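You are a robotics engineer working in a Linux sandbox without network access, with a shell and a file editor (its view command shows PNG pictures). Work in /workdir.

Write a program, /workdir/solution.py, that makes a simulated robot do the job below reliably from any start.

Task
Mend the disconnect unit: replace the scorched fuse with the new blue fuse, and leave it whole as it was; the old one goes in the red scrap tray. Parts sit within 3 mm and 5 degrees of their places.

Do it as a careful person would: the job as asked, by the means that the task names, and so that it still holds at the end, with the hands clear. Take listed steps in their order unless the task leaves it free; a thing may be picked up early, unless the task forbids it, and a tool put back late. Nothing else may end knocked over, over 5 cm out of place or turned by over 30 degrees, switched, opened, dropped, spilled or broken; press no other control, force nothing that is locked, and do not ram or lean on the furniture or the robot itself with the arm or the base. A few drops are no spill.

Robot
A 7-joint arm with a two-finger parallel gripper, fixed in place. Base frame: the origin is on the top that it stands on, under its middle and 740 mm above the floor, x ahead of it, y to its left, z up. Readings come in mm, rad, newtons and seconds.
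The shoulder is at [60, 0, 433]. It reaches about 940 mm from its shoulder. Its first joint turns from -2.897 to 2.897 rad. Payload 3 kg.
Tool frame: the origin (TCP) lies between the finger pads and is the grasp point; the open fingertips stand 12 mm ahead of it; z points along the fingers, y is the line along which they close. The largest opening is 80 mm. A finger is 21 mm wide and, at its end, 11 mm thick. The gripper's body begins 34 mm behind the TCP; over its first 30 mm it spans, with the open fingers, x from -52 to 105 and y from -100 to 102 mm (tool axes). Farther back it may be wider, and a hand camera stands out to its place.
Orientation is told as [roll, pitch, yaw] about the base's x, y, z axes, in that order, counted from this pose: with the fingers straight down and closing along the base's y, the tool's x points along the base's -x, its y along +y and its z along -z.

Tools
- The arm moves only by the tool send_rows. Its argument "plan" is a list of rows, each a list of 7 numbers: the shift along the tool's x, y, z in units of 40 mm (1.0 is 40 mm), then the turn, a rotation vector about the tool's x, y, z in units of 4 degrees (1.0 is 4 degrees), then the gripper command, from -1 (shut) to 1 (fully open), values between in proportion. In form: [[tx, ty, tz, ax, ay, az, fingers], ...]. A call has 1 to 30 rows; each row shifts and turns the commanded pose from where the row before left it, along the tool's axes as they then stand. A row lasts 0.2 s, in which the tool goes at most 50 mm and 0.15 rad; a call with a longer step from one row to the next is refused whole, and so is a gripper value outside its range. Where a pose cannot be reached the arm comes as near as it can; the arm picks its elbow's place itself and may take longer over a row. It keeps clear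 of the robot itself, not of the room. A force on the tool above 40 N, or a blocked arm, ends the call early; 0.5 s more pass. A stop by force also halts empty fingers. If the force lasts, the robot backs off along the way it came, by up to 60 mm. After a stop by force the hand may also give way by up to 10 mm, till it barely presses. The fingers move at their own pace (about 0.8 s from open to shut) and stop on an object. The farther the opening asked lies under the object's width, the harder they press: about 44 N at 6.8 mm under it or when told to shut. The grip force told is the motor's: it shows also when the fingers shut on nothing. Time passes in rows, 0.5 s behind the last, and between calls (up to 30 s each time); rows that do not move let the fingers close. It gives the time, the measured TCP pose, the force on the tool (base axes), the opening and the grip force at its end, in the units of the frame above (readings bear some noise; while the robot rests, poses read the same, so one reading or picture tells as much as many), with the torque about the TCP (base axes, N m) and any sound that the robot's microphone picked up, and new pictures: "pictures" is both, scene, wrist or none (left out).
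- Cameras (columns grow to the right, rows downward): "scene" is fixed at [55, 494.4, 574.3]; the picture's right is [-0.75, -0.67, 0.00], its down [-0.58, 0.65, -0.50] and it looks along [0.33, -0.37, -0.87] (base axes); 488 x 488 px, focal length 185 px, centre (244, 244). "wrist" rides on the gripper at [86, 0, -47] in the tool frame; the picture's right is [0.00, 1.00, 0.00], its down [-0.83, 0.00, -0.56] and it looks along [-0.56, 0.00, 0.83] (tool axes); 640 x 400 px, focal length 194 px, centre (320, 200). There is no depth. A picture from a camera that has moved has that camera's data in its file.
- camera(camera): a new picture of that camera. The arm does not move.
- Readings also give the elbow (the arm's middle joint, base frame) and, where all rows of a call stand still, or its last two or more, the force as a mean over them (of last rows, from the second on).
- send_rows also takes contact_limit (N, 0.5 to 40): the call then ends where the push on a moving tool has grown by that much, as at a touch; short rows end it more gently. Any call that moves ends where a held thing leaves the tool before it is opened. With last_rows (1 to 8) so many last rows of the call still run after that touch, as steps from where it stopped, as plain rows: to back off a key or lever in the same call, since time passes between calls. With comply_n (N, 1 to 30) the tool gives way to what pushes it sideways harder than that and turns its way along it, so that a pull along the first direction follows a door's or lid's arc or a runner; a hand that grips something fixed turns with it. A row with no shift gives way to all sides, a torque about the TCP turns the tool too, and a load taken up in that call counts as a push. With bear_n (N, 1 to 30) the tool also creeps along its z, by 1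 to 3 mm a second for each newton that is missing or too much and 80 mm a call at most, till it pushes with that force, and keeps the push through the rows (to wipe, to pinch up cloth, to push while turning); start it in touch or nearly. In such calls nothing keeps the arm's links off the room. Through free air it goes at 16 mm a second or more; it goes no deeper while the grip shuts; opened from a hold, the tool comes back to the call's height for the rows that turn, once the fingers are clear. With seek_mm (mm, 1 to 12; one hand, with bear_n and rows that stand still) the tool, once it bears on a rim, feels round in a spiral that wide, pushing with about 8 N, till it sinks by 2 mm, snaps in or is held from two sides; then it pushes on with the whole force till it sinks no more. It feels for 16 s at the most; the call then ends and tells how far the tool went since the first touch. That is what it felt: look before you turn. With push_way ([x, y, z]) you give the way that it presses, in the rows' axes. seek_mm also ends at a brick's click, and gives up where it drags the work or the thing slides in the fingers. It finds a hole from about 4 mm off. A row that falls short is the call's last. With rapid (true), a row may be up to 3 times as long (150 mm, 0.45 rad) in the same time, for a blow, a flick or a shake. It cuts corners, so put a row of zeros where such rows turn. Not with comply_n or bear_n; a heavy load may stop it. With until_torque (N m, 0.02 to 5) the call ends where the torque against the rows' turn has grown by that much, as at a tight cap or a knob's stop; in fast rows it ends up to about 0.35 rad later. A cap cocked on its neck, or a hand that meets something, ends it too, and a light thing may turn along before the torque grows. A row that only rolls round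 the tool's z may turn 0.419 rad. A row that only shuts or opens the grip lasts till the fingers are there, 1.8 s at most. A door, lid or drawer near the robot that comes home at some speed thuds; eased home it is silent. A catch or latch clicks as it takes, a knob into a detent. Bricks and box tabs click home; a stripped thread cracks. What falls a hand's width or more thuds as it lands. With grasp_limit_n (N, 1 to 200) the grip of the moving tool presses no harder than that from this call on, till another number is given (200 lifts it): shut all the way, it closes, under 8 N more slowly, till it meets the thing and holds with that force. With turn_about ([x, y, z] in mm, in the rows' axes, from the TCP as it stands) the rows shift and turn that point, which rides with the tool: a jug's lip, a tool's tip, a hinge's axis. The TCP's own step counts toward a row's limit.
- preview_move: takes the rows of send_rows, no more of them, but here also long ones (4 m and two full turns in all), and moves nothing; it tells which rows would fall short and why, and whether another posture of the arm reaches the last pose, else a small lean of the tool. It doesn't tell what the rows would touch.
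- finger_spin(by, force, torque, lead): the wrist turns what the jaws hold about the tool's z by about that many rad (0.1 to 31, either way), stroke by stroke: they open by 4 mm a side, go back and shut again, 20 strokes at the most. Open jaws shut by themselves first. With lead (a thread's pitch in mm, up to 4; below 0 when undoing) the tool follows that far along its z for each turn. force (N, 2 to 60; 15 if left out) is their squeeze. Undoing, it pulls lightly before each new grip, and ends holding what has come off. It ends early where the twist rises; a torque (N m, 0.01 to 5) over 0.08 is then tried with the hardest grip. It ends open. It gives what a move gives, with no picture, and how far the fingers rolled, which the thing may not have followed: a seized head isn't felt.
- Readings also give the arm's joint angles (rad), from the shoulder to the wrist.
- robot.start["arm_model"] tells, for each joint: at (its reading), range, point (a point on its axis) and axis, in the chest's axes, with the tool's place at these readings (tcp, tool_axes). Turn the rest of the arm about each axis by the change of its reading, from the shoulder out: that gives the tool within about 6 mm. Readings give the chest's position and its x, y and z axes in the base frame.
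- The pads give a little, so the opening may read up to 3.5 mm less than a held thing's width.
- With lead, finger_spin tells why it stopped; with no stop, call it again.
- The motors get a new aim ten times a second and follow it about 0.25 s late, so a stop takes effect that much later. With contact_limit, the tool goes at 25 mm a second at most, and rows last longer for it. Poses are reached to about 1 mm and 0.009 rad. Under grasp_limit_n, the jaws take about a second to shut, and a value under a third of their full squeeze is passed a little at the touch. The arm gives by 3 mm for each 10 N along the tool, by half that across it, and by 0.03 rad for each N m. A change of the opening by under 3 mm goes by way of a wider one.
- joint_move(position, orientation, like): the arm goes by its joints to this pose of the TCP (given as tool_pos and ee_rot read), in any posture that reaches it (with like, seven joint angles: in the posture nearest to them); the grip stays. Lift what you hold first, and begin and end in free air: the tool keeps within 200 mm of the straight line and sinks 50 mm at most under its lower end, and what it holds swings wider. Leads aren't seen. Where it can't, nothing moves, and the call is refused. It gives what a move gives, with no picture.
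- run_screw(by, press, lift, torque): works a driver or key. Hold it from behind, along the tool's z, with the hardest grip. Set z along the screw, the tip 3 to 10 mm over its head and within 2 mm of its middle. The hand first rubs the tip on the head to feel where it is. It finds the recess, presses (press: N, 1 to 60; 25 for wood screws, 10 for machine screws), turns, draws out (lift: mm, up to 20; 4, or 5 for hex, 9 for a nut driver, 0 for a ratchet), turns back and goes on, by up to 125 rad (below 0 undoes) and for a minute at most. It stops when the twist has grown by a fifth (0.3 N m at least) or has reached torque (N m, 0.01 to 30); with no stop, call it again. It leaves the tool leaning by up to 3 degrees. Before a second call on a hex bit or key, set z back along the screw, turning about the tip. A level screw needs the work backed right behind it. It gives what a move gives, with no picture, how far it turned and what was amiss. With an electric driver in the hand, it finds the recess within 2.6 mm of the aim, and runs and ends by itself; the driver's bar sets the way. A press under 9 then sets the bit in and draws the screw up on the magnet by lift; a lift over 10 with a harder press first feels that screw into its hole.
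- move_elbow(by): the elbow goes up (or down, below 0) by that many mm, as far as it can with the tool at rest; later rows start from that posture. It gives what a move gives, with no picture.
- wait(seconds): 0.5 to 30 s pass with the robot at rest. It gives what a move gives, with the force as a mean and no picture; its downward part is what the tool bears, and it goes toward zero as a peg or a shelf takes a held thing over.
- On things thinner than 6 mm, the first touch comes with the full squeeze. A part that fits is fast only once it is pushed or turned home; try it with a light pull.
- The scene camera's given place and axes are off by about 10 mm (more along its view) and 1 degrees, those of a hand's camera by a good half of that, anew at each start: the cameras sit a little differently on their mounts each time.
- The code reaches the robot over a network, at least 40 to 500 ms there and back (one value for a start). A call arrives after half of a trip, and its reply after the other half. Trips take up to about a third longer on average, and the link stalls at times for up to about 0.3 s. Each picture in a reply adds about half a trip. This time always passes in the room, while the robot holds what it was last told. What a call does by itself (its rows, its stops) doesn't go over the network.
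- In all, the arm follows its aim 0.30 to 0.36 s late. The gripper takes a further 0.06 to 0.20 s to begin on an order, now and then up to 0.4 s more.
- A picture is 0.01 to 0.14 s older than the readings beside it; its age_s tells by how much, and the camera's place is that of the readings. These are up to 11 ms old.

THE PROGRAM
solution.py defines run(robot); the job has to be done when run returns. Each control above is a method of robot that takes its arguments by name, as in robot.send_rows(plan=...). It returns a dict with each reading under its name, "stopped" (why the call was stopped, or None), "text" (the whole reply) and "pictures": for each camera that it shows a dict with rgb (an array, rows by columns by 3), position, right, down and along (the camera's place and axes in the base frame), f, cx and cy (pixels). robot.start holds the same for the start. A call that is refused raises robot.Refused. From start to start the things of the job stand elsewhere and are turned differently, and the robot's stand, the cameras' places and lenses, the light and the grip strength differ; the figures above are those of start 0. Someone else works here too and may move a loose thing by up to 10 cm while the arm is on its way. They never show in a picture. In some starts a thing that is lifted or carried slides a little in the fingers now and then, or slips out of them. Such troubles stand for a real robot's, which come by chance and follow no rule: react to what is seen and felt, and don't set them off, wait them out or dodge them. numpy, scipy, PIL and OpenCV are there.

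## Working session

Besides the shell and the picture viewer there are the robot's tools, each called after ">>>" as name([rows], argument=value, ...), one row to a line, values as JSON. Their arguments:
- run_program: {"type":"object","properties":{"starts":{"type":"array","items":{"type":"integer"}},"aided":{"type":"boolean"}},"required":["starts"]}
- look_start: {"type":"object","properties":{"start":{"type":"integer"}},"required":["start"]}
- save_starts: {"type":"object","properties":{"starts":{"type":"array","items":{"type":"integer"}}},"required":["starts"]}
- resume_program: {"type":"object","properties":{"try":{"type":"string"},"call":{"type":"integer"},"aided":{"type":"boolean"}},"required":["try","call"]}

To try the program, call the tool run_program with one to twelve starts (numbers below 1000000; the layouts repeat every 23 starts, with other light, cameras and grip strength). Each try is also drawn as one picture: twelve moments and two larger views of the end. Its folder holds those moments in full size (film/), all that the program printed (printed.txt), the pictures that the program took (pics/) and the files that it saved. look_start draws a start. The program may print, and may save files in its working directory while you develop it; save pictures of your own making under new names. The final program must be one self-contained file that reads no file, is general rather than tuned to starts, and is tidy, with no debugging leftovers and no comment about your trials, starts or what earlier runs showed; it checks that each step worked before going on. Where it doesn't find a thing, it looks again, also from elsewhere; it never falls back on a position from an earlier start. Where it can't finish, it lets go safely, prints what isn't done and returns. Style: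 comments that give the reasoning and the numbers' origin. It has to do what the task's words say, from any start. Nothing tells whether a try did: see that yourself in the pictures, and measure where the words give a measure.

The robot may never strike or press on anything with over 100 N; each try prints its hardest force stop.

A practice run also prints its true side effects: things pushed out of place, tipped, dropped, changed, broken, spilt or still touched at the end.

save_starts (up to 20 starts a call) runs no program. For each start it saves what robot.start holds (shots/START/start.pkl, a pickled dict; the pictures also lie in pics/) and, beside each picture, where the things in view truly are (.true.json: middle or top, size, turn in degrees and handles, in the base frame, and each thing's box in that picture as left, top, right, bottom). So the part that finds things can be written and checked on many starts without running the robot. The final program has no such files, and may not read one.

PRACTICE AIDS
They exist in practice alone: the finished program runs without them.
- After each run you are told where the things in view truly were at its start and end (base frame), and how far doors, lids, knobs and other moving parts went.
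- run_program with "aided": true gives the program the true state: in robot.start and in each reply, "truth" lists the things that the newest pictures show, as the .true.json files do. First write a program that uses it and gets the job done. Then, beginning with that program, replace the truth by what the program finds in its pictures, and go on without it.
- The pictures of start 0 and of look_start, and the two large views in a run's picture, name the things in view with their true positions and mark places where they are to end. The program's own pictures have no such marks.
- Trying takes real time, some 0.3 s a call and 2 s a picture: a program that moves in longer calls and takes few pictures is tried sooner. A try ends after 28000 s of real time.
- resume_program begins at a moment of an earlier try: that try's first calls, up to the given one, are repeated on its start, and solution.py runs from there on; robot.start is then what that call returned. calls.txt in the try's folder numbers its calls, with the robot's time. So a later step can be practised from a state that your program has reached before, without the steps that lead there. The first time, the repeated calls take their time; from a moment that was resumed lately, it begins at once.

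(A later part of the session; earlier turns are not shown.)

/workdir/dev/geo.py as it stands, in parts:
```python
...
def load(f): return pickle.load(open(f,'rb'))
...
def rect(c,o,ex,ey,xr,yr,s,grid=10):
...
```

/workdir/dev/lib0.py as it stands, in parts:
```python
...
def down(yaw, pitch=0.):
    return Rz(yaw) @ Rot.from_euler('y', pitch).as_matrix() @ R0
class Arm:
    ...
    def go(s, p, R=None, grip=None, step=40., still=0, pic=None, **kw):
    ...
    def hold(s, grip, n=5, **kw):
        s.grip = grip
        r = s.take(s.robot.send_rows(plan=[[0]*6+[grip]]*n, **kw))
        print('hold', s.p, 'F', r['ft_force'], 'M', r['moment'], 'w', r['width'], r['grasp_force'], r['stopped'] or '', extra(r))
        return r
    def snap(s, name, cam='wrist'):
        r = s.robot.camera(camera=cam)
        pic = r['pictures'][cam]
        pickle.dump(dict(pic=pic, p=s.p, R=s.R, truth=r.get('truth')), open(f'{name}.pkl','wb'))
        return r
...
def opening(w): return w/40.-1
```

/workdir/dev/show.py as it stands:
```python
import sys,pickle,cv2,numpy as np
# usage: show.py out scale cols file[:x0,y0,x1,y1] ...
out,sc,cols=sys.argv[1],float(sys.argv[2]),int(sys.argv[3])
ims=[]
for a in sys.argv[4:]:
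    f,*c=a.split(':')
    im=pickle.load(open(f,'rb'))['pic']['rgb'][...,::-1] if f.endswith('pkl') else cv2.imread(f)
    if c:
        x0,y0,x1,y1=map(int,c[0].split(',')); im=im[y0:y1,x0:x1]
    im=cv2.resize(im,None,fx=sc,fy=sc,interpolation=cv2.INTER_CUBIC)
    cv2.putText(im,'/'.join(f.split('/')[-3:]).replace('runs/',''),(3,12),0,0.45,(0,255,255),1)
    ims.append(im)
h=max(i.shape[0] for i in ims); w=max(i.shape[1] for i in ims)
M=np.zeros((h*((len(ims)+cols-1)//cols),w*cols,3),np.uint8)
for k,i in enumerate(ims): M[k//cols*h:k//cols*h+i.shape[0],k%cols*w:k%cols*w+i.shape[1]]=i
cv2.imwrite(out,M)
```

View /workdir/my/a.png

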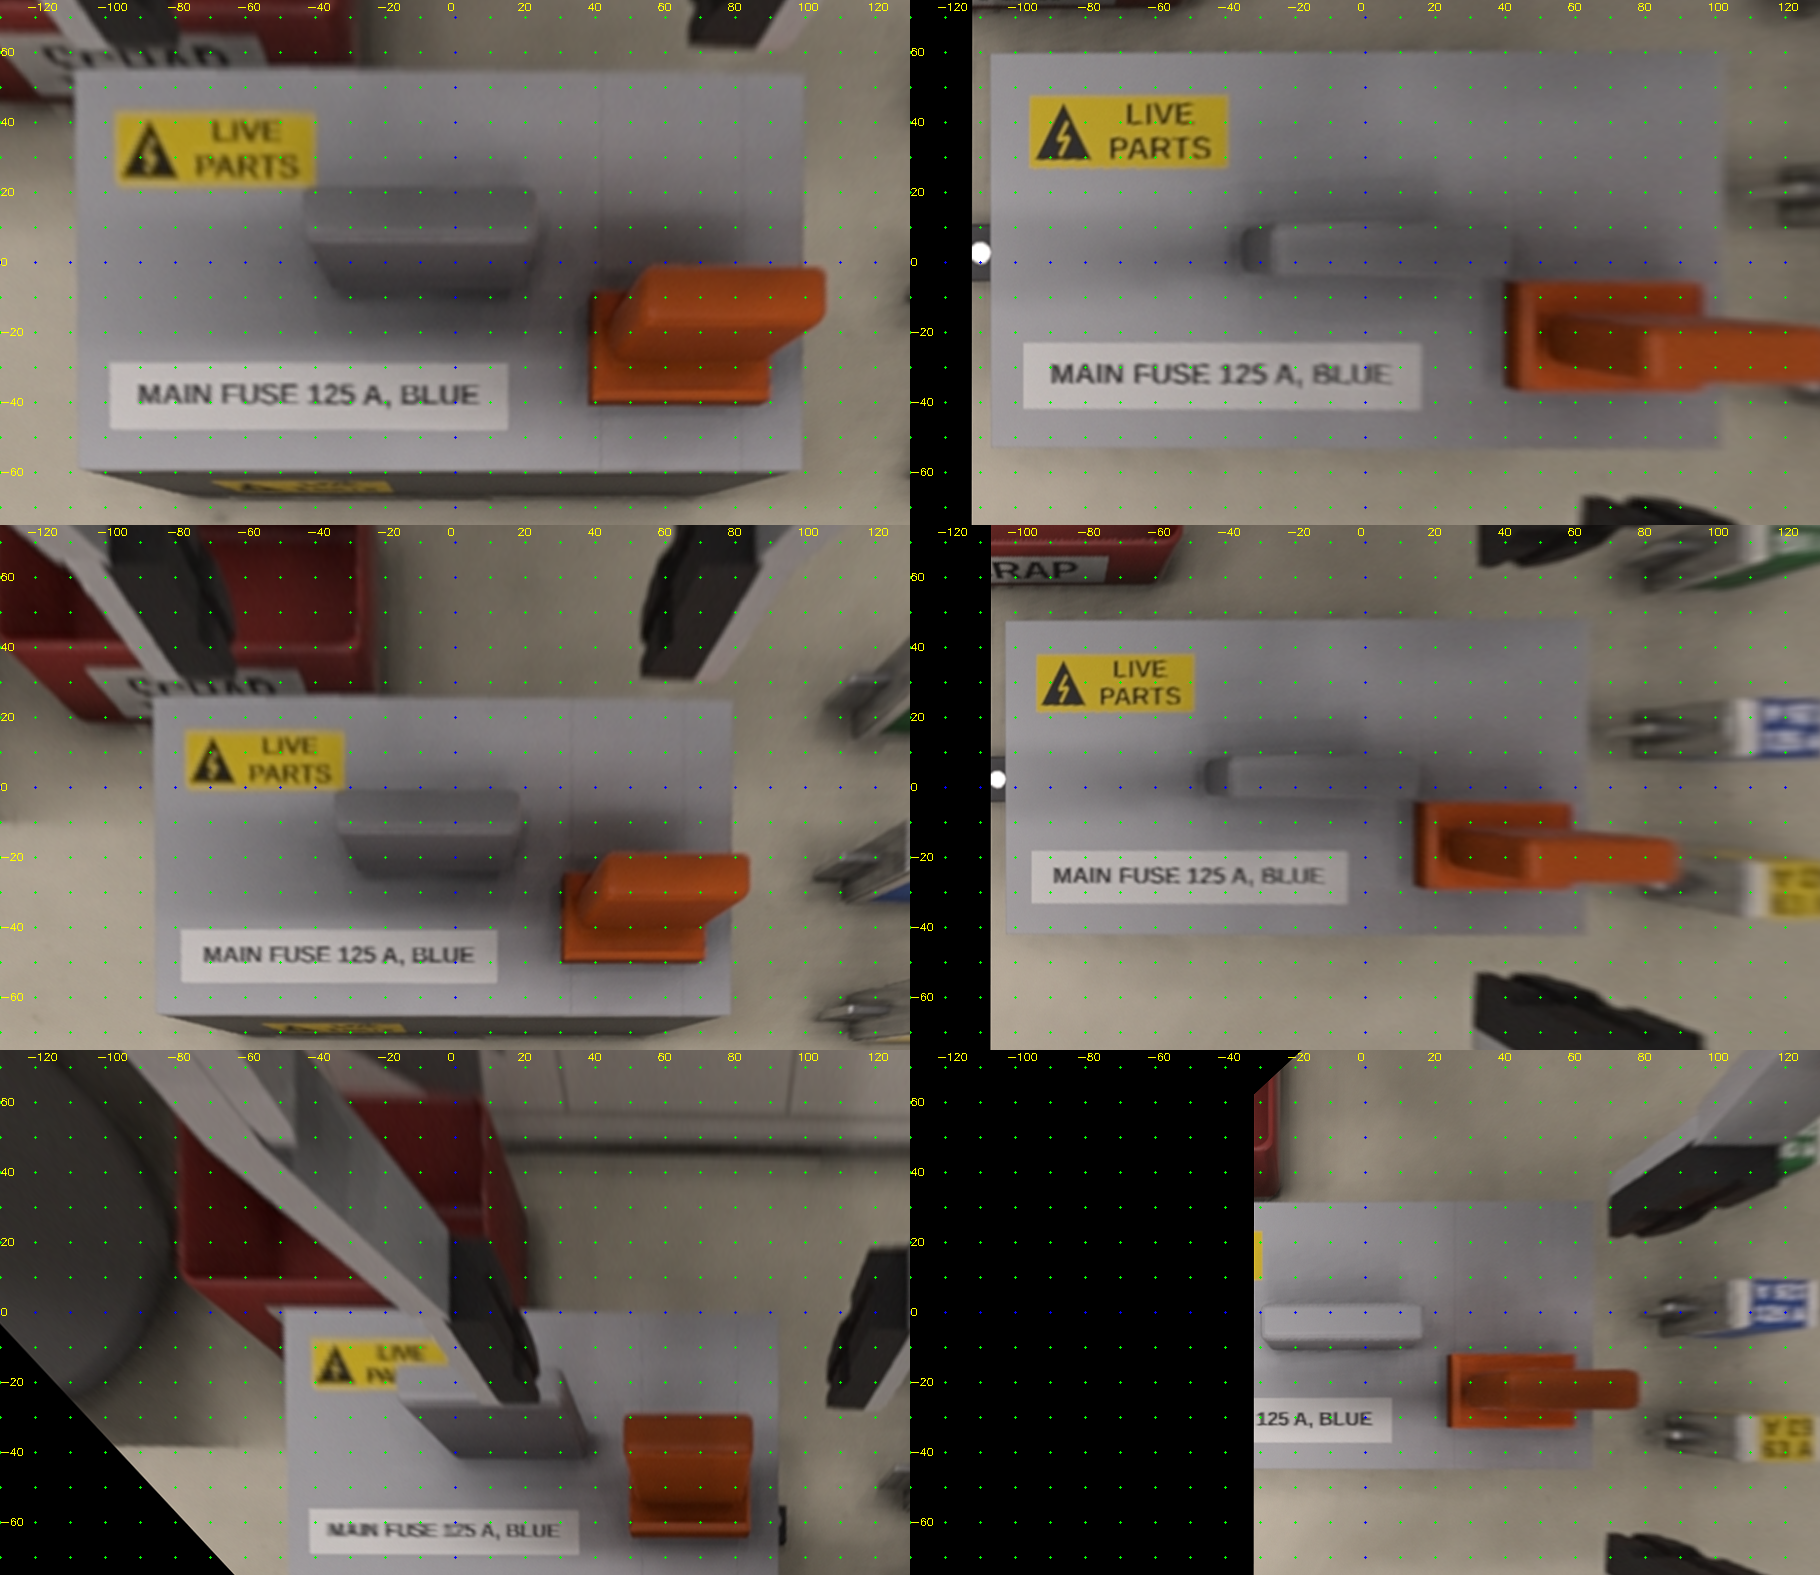

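View /workdir/my/b.png

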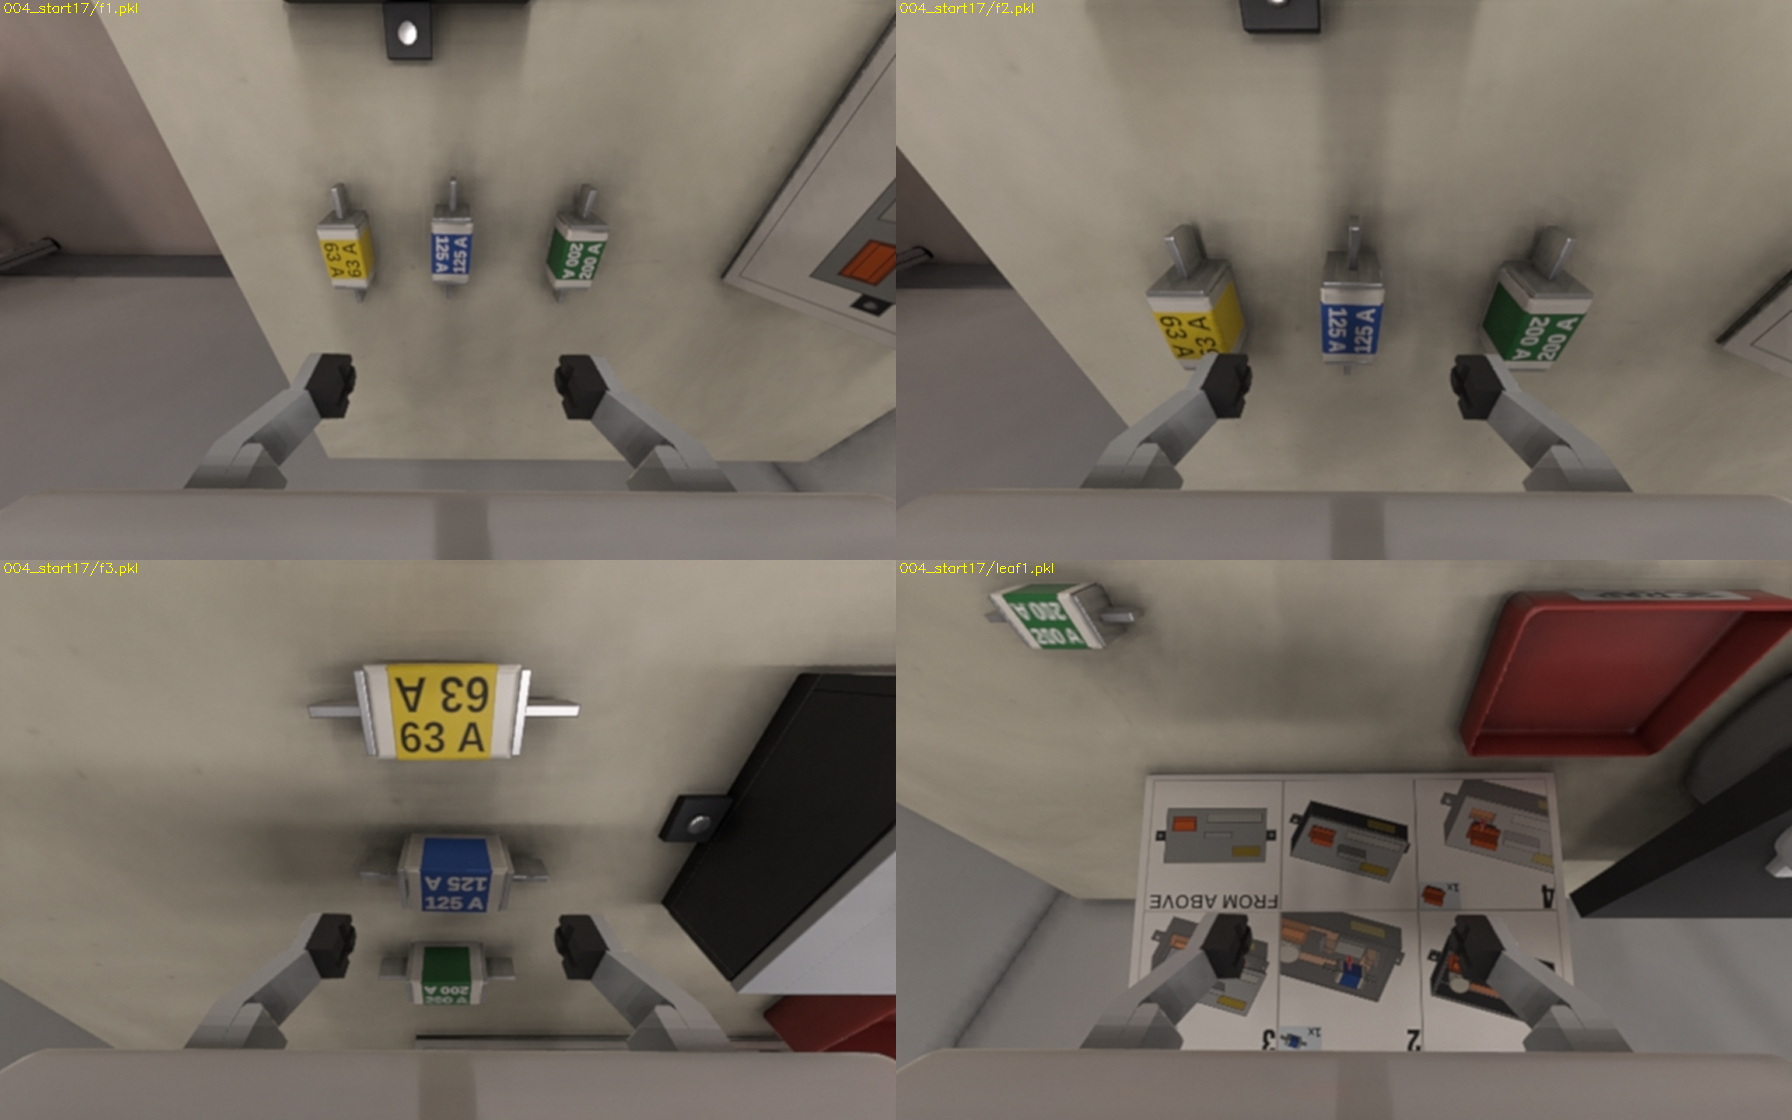

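```bash
cd /workdir; python3 -c "
import sys,json;sys.path.insert(0,'dev')
from geo import *
ims=[]
for s in [0,1,3,5,8,9,10,17,18,20,22,27,29,34,36,38]:
    d=load(f'shots/{s}/start.pkl'); c=d['pictures']['scene']
    L=[x for x in json.load(open(f'shots/{s}/pics/000_scene.true.json'))['things'] if x['name']=='grey lid'][0]
    a=np.radians(L['yaw'])
    im=rect(c,(*L['centre'][:2],0),(np.cos(a),np.sin(a),0),(-np.sin(a),np.cos(a),0),(-600,600),(-250,550),0.4,50)
    cv2.putText(im,str(s),(440,310),0,0.6,(0,0,255),2); ims.append(im)
cv2.imwrite('my/a.png',np.vstack([np.hstack(ims[i:i+4]) for i in (0,4,8,12)]))
"
cat > dev/e2.py <<'EOF'
def run(robot):
    a = Arm(robot)
    a.go([442, -60, 380], down(np.pi/2))
    a.go([442, 40, 300], down(np.pi/2, -0.75), still=2); a.snap('leaf1')
    a.go([370, 70, 270], down(np.pi/2, -0.75), still=2); a.snap('leaf2')
    a.go([510, 70, 270], down(np.pi/2, -0.75), still=2); a.snap('leaf3')
    a.go([450, -205, 250], down(0))
    a.go([450, -205, 110], down(0), grip=opening(36), still=2); a.snap('p0')
    a.go([450, -205, 72], down(0), still=2, contact_limit=8); a.snap('p1')
    a.hold(-1, 5); a.snap('p2')
    for z in (73,74,75,77,80,85,90,100,130):
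        a.go([450, -205, z], down(0), still=2)
    a.snap('p3')
    a.go([450, -160, 130], down(0), still=2); a.snap('p4'); a.snap('p4s','scene')
    a.go([500, -60, 130], down(0), still=2)
    a.go([500, -60, 45], down(0), still=2)
    a.go([500, -60, 20], down(0), still=2, contact_limit=4)
    a.hold(opening(36), 4)
    a.go([500, -60, 120], down(0), still=2); a.snap('p5')
    a.go([500, -20, 90], down(np.pi/2), still=2); a.snap('p6')
    a.go([450, -205, 110], down(0), still=2); a.snap('h0')
    a.go([520, -205, 110], down(0), still=2); a.snap('h1')
    a.go([380, -180, 110], down(0), still=2); a.snap('l0')
    a.go([380, -180, 66], down(0), still=2, contact_limit=8)
    a.hold(-1, 5); a.snap('l1')
    for z in (67,68,70,74,80,90,130):
        a.go([380, -180, z], down(0), still=2)
    a.snap('l2')
    a.go([380, -180, 220], down(0), still=2); a.snap('l3'); a.snap('l3s','scene')
EOF
cat dev/lib0.py dev/e2.py > solution.py
```

```text
(no output)
```

View /workdir/my/a.png

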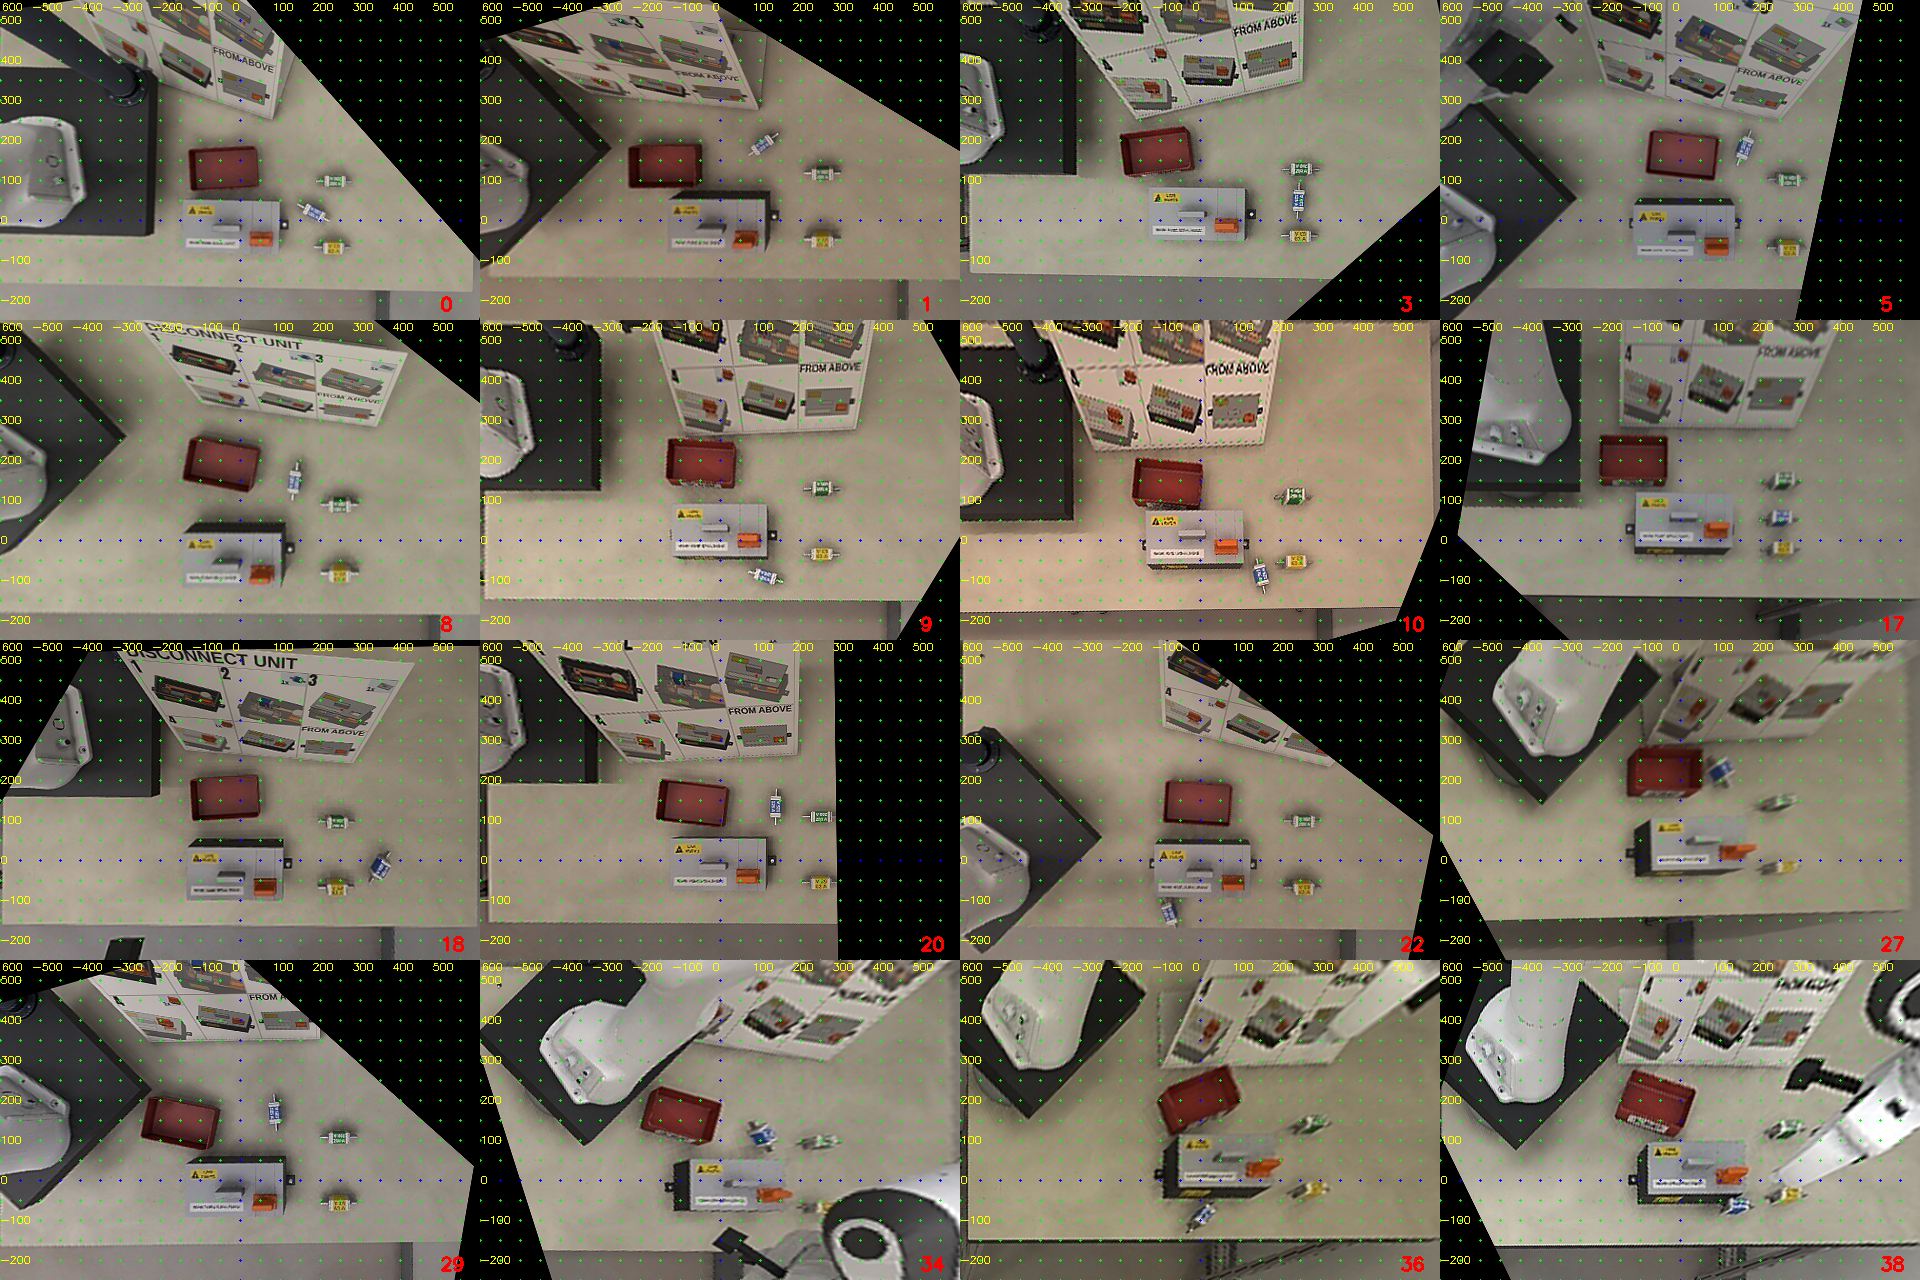

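>>> run_program(starts=[17], aided=true)

```text
start 17: the program ran to its end; ended at 86 s after 55 calls; force stops 1, the hardest at 40 N; side effects: du lid is still touched; picture: runs/005_start17/film.png
truly, at the start (base frame, mm): blue fuse middle [616.0, -157.0, 15.0], turned -1.0 degrees; grey lid middle [380.0, -180.0, 61.0], turned 0.0 degrees; orange service plug middle [450.0, -205.0, 63.0], turned 0.0 degrees; red scrap tray top [265.0, -28.0, 4.0], turned 0.0 degrees; leaflet middle [442.0, 159.0, 133.0], turned 0.0 degrees
truly, at the end (base frame, mm): blue fuse middle [616.0, -157.0, 15.0], turned -1.0 degrees; grey lid middle [381.0, -180.0, 215.0], turned 0.0 degrees; scorched fuse middle [340.0, -180.0, 31.0], turned 0.0 degrees; red scrap tray top [265.0, -28.0, 4.0], turned 0.0 degrees; red scrap tray middle [265.0, -28.0, 18.0], turned 0.0 degrees; yellow fuse middle [620.0, -230.0, 15.0], turned 0.0 degrees; green fuse middle [620.0, -70.0, 15.0], turned 0.0 degrees; leaflet middle [442.0, 159.0, 133.0], turned 0.0 degrees
.2] F [0.5, -0.9, -0.1] M [-0.03, -0.02, -0.03] w 25.3 0.0 stopped in row 1: the force on the tool passed its limit at 40 N (the readings are from after the stop); the commanded pose is now the measured one mean force: [0.68, 1.73, 4.96] | joints allow a turn about the tool's z of: [3.665, -1.92] | stops so far: 1, the hardest at 40 N | stopped in row 1: the force on the tool passed its limit at 40 N (the readings are from after the stop); the commanded pose is now the measured one
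go [ 380. -180.   67.] err [ 0.2  0.2 -0.4] [0. 0. 0.] F [0.4, -0.5, -0.3] M [-0.02, 0.04, 0.01] w 13.4 33.6 t 73.0   mean force: [-0.27, -0.06, -0.39] | joints allow a turn about the tool's z of: [3.665, -1.92] | heard: pop | stops so far: 1, the hardest at 40 N
go [ 380. -180.   68.] err [0.1 0.5 0.2] [0. 0. 0.] F [-0.4, -0.2, -2.0] M [-0.01, -0.02, -0.02] w 13.4 34.5 t 74.6   mean force: [0.09, -0.11, -0.75] | joints allow a turn about the tool's z of: [3.665, -1.92] | stops so far: 1, the hardest at 40 N
go [ 380. -180.   70.] err [ 0.3 -0.5 -0.1] [0. 0. 0.] F [-0.7, 0.7, -0.8] M [0.0, 0.04, 0.03] w 13.4 33.7 t 76.2   mean force: [-0.09, 0.21, -1.68] | joints allow a turn about the tool's z of: [3.665, -1.92] | stops so far: 1, the hardest at 40 N
go [ 380. -180.   74.] err [ 0.   0.1 -0.3] [0. 0. 0.] F [-0.4, 0.1, -2.0] M [0.02, -0.01, 0.0] w 13.4 34.0 t 77.7   mean force: [-0.11, -0.06, -1.41] | joints allow a turn about the tool's z of: [3.665, -1.92] | stops so far: 1, the hardest at 40 N
go [ 380. -180.   80.] err [-0.2 -0.1  0.1] [0. 0. 0.] F [0.3, -0.3, -1.3] M [0.01, 0.01, 0.01] w 13.4 34.4 t 79.3   mean force: [-0.21, 0.12, -1.52] | joints allow a turn about the tool's z of: [3.665, -1.92] | stops so far: 1, the hardest at 40 N
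go [ 380. -180.   90.] err [-0.4  0.1  0.9] [0. 0. 0.] F [0.0, -0.1, -2.0] M [0.05, -0.04, 0.01] w 13.4 34.1 t 80.9   mean force: [-0.03, 0.0, -1.15] | joints allow a turn about the tool's z of: [3.491, -2.094] | stops so far: 1, the hardest at 40 N
go [ 380. -180.  130.] err [-0.3  0.4  0. ] [0. 0. 0.] F [-0.1, 0.4, -1.5] M [0.01, -0.06, 0.03] w 13.4 33.9 t 82.5   mean force: [-0.5, 0.01, -0.18] | joints allow a turn about the tool's z of: [3.491, -4.014] | stops so far: 1, the hardest at 40 N
go [ 380. -180.  220.] err [ 0.9  0.4 -0.3] [0. 0. 0.] F [-1.3, -0.5, -1.6] M [-0.03, 0.02, 0.01] w 13.4 33.7 t 85.0   mean force: [-0.51, 0.15, -0.75] | joints allow a turn about the tool's z of: [3.491, -2.967] | stops so far: 1, the hardest at 40 N
```

```bash
cd /workdir; R=runs/005_start17; sed -e 's/| joints allow[^|]*//; s/| stops so far.*//' $R/printed.txt | cut -c1-230;  python3 dev/show.py my/a.png 1.4 2 $R/leaf{1,2,3}.pkl $R/l3s.pkl;  python3 dev/show.py my/b.png 1.0 3 $R/p{0,1,2,3,4,5,6}.pkl $R/h{0,1}.pkl $R/l{0,1,3}.pkl
```

```text
go [442. -60. 380.] err [-0.3 -0.2 -0.9] [0.   0.29 0.01] F [-0.4, -0.1, 0.1] M [-0.01, 0.0, -0.03] w 80.1 0.1 t 3.5   joints allow a turn about the tool's z of: [4.538, -2.793]
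go [442.  40. 300.] err [0.7 0.4 0.5] [-0.08 -0.4   0.22] F [-0.8, -0.2, 0.1] M [0.04, 0.01, 0.02] w 80.1 0.0 t 6.1   mean force: [0.15, 0.67, -0.16] 
go [370.  70. 270.] err [0.2 0.1 0.1] [ 0.16 -0.06 -0.08] F [0.6, -0.4, 0.0] M [-0.01, 0.0, -0.03] w 80.1 0.1 t 8.6   mean force: [-0.43, -0.06, -0.44] 
go [510.  70. 270.] err [ 0.  -0.2 -0.2] [-0.22  0.11  0.01] F [-0.1, 0.5, 0.6] M [0.03, -0.03, 0.01] w 80.1 0.0 t 11.3   mean force: [0.6, 0.67, 0.66] 
go [ 450. -205.  250.] err [-1.1 -0.3  0.2] [-0.11 -0.23 -0.11] F [0.7, 0.5, 0.1] M [0.01, 0.0, 0.0] w 80.1 0.0 t 15.5   joints allow a turn about the tool's z of: [3.316, -2.967]
go [ 450. -205.  110.] err [ 1.2 -0.2  0.2] [0.23 0.   0.  ] F [-0.2, -0.4, 1.4] M [-0.02, 0.02, -0.01] w 36.5 0.0 t 17.8   mean force: [0.49, -0.35, -0.9] 
go [ 450. -205.   72.] err [-0.2 -0.3 -1.2] [0.11 0.   0.  ] F [0.7, -0.5, -0.3] M [0.01, 0.0, -0.01] w 36.5 0.0 t 21.1   mean force: [0.08, -0.33, 0.26] 
hold [ 449.9 -204.9   70.9] F [0.0, 1.6, -0.6] M [0.08, 0.0, 0.0] w 31.2 34.1  mean force: [-0.08, 1.58, 0.35] 
go [ 450. -205.   73.] err [-0.2  0.2 -2.1] [0.23 0.   0.  ] F [3.0, 0.3, -6.1] M [0.35, 0.02, -0.03] w 31.2 33.9 t 25.9   mean force: [3.03, 1.09, -5.73] 
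go [ 450. -205.   74.] err [ 0.4 -0.3  2.4] [-0.29  0.    0.06] F [-0.6, 1.6, -2.2] M [0.1, 0.06, 0.01] w 31.2 34.0 t 27.5   mean force: [-1.19, 2.18, -1.69] | heard: pop
go [ 450. -205.   75.] err [-0.5 -0.3  0.8] [-0.4  0.   0. ] F [-0.3, 1.3, -0.7] M [0.01, 0.04, 0.01] w 31.2 33.8 t 29.1   mean force: [-0.15, 1.56, -0.37] 
go [ 450. -205.   77.] err [ 0.1  0.1 -0.8] [0. 0. 0.] F [-0.3, 1.1, -0.9] M [-0.01, -0.01, 0.03] w 31.2 33.9 t 30.7   mean force: [0.25, -0.06, -0.6] 
go [ 450. -205.   80.] err [-0.1  0.1 -0.2] [0. 0. 0.] F [0.2, -0.4, -0.7] M [0.01, -0.02, -0.03] w 31.2 34.2 t 32.3   mean force: [-0.08, 0.05, -0.55] 
go [ 450. -205.   85.] err [-0.1  0.   0.8] [0. 0. 0.] F [0.7, 0.4, -0.8] M [0.0, 0.01, 0.01] w 31.2 34.0 t 33.9   mean force: [0.25, 0.02, -0.5] 
go [ 450. -205.   90.] err [-0.3 -0.1  0.3] [0. 0. 0.] F [0.0, 0.0, 0.2] M [0.0, -0.01, 0.01] w 31.2 34.1 t 35.6   mean force: [-0.19, -0.15, -0.19] 
go [ 450. -205.  100.] err [-0.3 -0.1 -0.6] [0. 0. 0.] F [-0.9, 0.8, -0.9] M [0.01, 0.01, 0.0] w 31.2 34.1 t 37.2   mean force: [0.01, -0.06, -0.86] 
go [ 450. -205.  130.] err [0.2 0.3 0.3] [0. 0. 0.] F [0.2, -0.1, -0.6] M [0.0, 0.03, -0.01] w 31.2 33.6 t 38.8   mean force: [-0.51, 0.27, 0.48] 
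go [ 450. -160.  130.] err [-0.3 -0.5  0.9] [0. 0. 0.] F [0.0, -0.6, -0.7] M [0.0, -0.01, 0.01] w 31.2 34.3 t 41.1   mean force: [-0.15, 0.33, -0.43] 
go [500. -60. 130.] err [-0.1  0.3 -0.9] [0.11 0.   0.  ] F [0.0, 1.0, -0.3] M [0.01, -0.01, 0.01] w 31.2 33.9 t 43.9   mean force: [0.43, 0.72, -0.67] 
go [500. -60.  45.] err [ 1.1 -0.3  0. ] [0. 0. 0.] F [-0.8, -0.3, -0.3] M [0.01, -0.01, 0.01] w 31.2 34.2 t 45.9   mean force: [0.21, -0.04, -1.06] 
go [500. -60.  20.] err [ 0.3 -0.4 10.9] [0.11 0.   0.  ] F [0.0, 0.4, 1.9] M [0.0, -0.01, 0.02] w 31.2 34.5 t 47.7 STOP stopped in row 1: the force on the tool changed by as much as was asked; the commanded pose now lies on the r
hold [500.3 -60.4  30.9] F [-0.5, 0.1, -0.4] M [-0.02, 0.03, 0.0] w 36.0 0.0  mean force: [0.18, -0.04, -0.13] 
go [500. -60. 120.] err [-0.1  0.2 -0.7] [0.11 0.11 0.  ] F [0.5, 0.3, -0.1] M [0.01, -0.04, 0.01] w 36.0 0.0 t 51.9   mean force: [-0.67, -0.09, 0.66] 
go [500. -20.  90.] err [-0.7  0.8 -0.1] [-0.   -0.17  0.07] F [-0.1, 0.1, 0.0] M [0.02, -0.05, -0.03] w 36.0 0.1 t 56.3   mean force: [0.17, 0.1, -0.31] 
go [ 450. -205.  110.] err [-0.6 -0.7  0. ] [ 0.   -0.29  0.  ] F [-0.1, -0.4, -0.1] M [0.0, -0.01, 0.03] w 36.0 0.0 t 60.8   mean force: [0.04, 0.06, -0.14] 
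go [ 520. -205.  110.] err [-0.1  0.2 -0.2] [-0.29  0.11 -0.  ] F [-0.7, 0.1, 0.1] M [-0.03, -0.08, 0.0] w 36.0 0.0 t 63.0   mean force: [0.62, 0.02, 0.0] 
go [ 380. -180.  110.] err [0.  0.1 1.2] [0.11 0.11 0.  ] F [-0.1, 0.3, -0.4] M [0.02, -0.02, 0.01] w 36.0 0.0 t 65.7   mean force: [-0.94, 0.3, 0.25] 
go [ 380. -180.   66.] err [0.4 0.2 0.2] [0.   0.11 0.  ] F [0.9, 0.2, 0.7] M [-0.04, 0.03, 0.01] w 36.0 0.0 t 69.3   mean force: [0.45, 0.15, 1.45] 
hold [ 380.1 -179.8   66.2] F [0.5, -0.9, -0.1] M [-0.03, -0.02, -0.03] w 25.3 0.0 stopped in row 1: the force on the tool passed its limit at 40 N (the readings are from after the stop); the commanded pose is now the measured one
go [ 380. -180.   67.] err [ 0.2  0.2 -0.4] [0. 0. 0.] F [0.4, -0.5, -0.3] M [-0.02, 0.04, 0.01] w 13.4 33.6 t 73.0   mean force: [-0.27, -0.06, -0.39] | heard: pop 
go [ 380. -180.   68.] err [0.1 0.5 0.2] [0. 0. 0.] F [-0.4, -0.2, -2.0] M [-0.01, -0.02, -0.02] w 13.4 34.5 t 74.6   mean force: [0.09, -0.11, -0.75] 
go [ 380. -180.   70.] err [ 0.3 -0.5 -0.1] [0. 0. 0.] F [-0.7, 0.7, -0.8] M [0.0, 0.04, 0.03] w 13.4 33.7 t 76.2   mean force: [-0.09, 0.21, -1.68] 
go [ 380. -180.   74.] err [ 0.   0.1 -0.3] [0. 0. 0.] F [-0.4, 0.1, -2.0] M [0.02, -0.01, 0.0] w 13.4 34.0 t 77.7   mean force: [-0.11, -0.06, -1.41] 
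go [ 380. -180.   80.] err [-0.2 -0.1  0.1] [0. 0. 0.] F [0.3, -0.3, -1.3] M [0.01, 0.01, 0.01] w 13.4 34.4 t 79.3   mean force: [-0.21, 0.12, -1.52] 
go [ 380. -180.   90.] err [-0.4  0.1  0.9] [0. 0. 0.] F [0.0, -0.1, -2.0] M [0.05, -0.04, 0.01] w 13.4 34.1 t 80.9   mean force: [-0.03, 0.0, -1.15] 
go [ 380. -180.  130.] err [-0.3  0.4  0. ] [0. 0. 0.] F [-0.1, 0.4, -1.5] M [0.01, -0.06, 0.03] w 13.4 33.9 t 82.5   mean force: [-0.5, 0.01, -0.18] 
go [ 380. -180.  220.] err [ 0.9  0.4 -0.3] [0. 0. 0.] F [-1.3, -0.5, -1.6] M [-0.03, 0.02, 0.01] w 13.4 33.7 t 85.0   mean force: [-0.51, 0.15, -0.75] 
```

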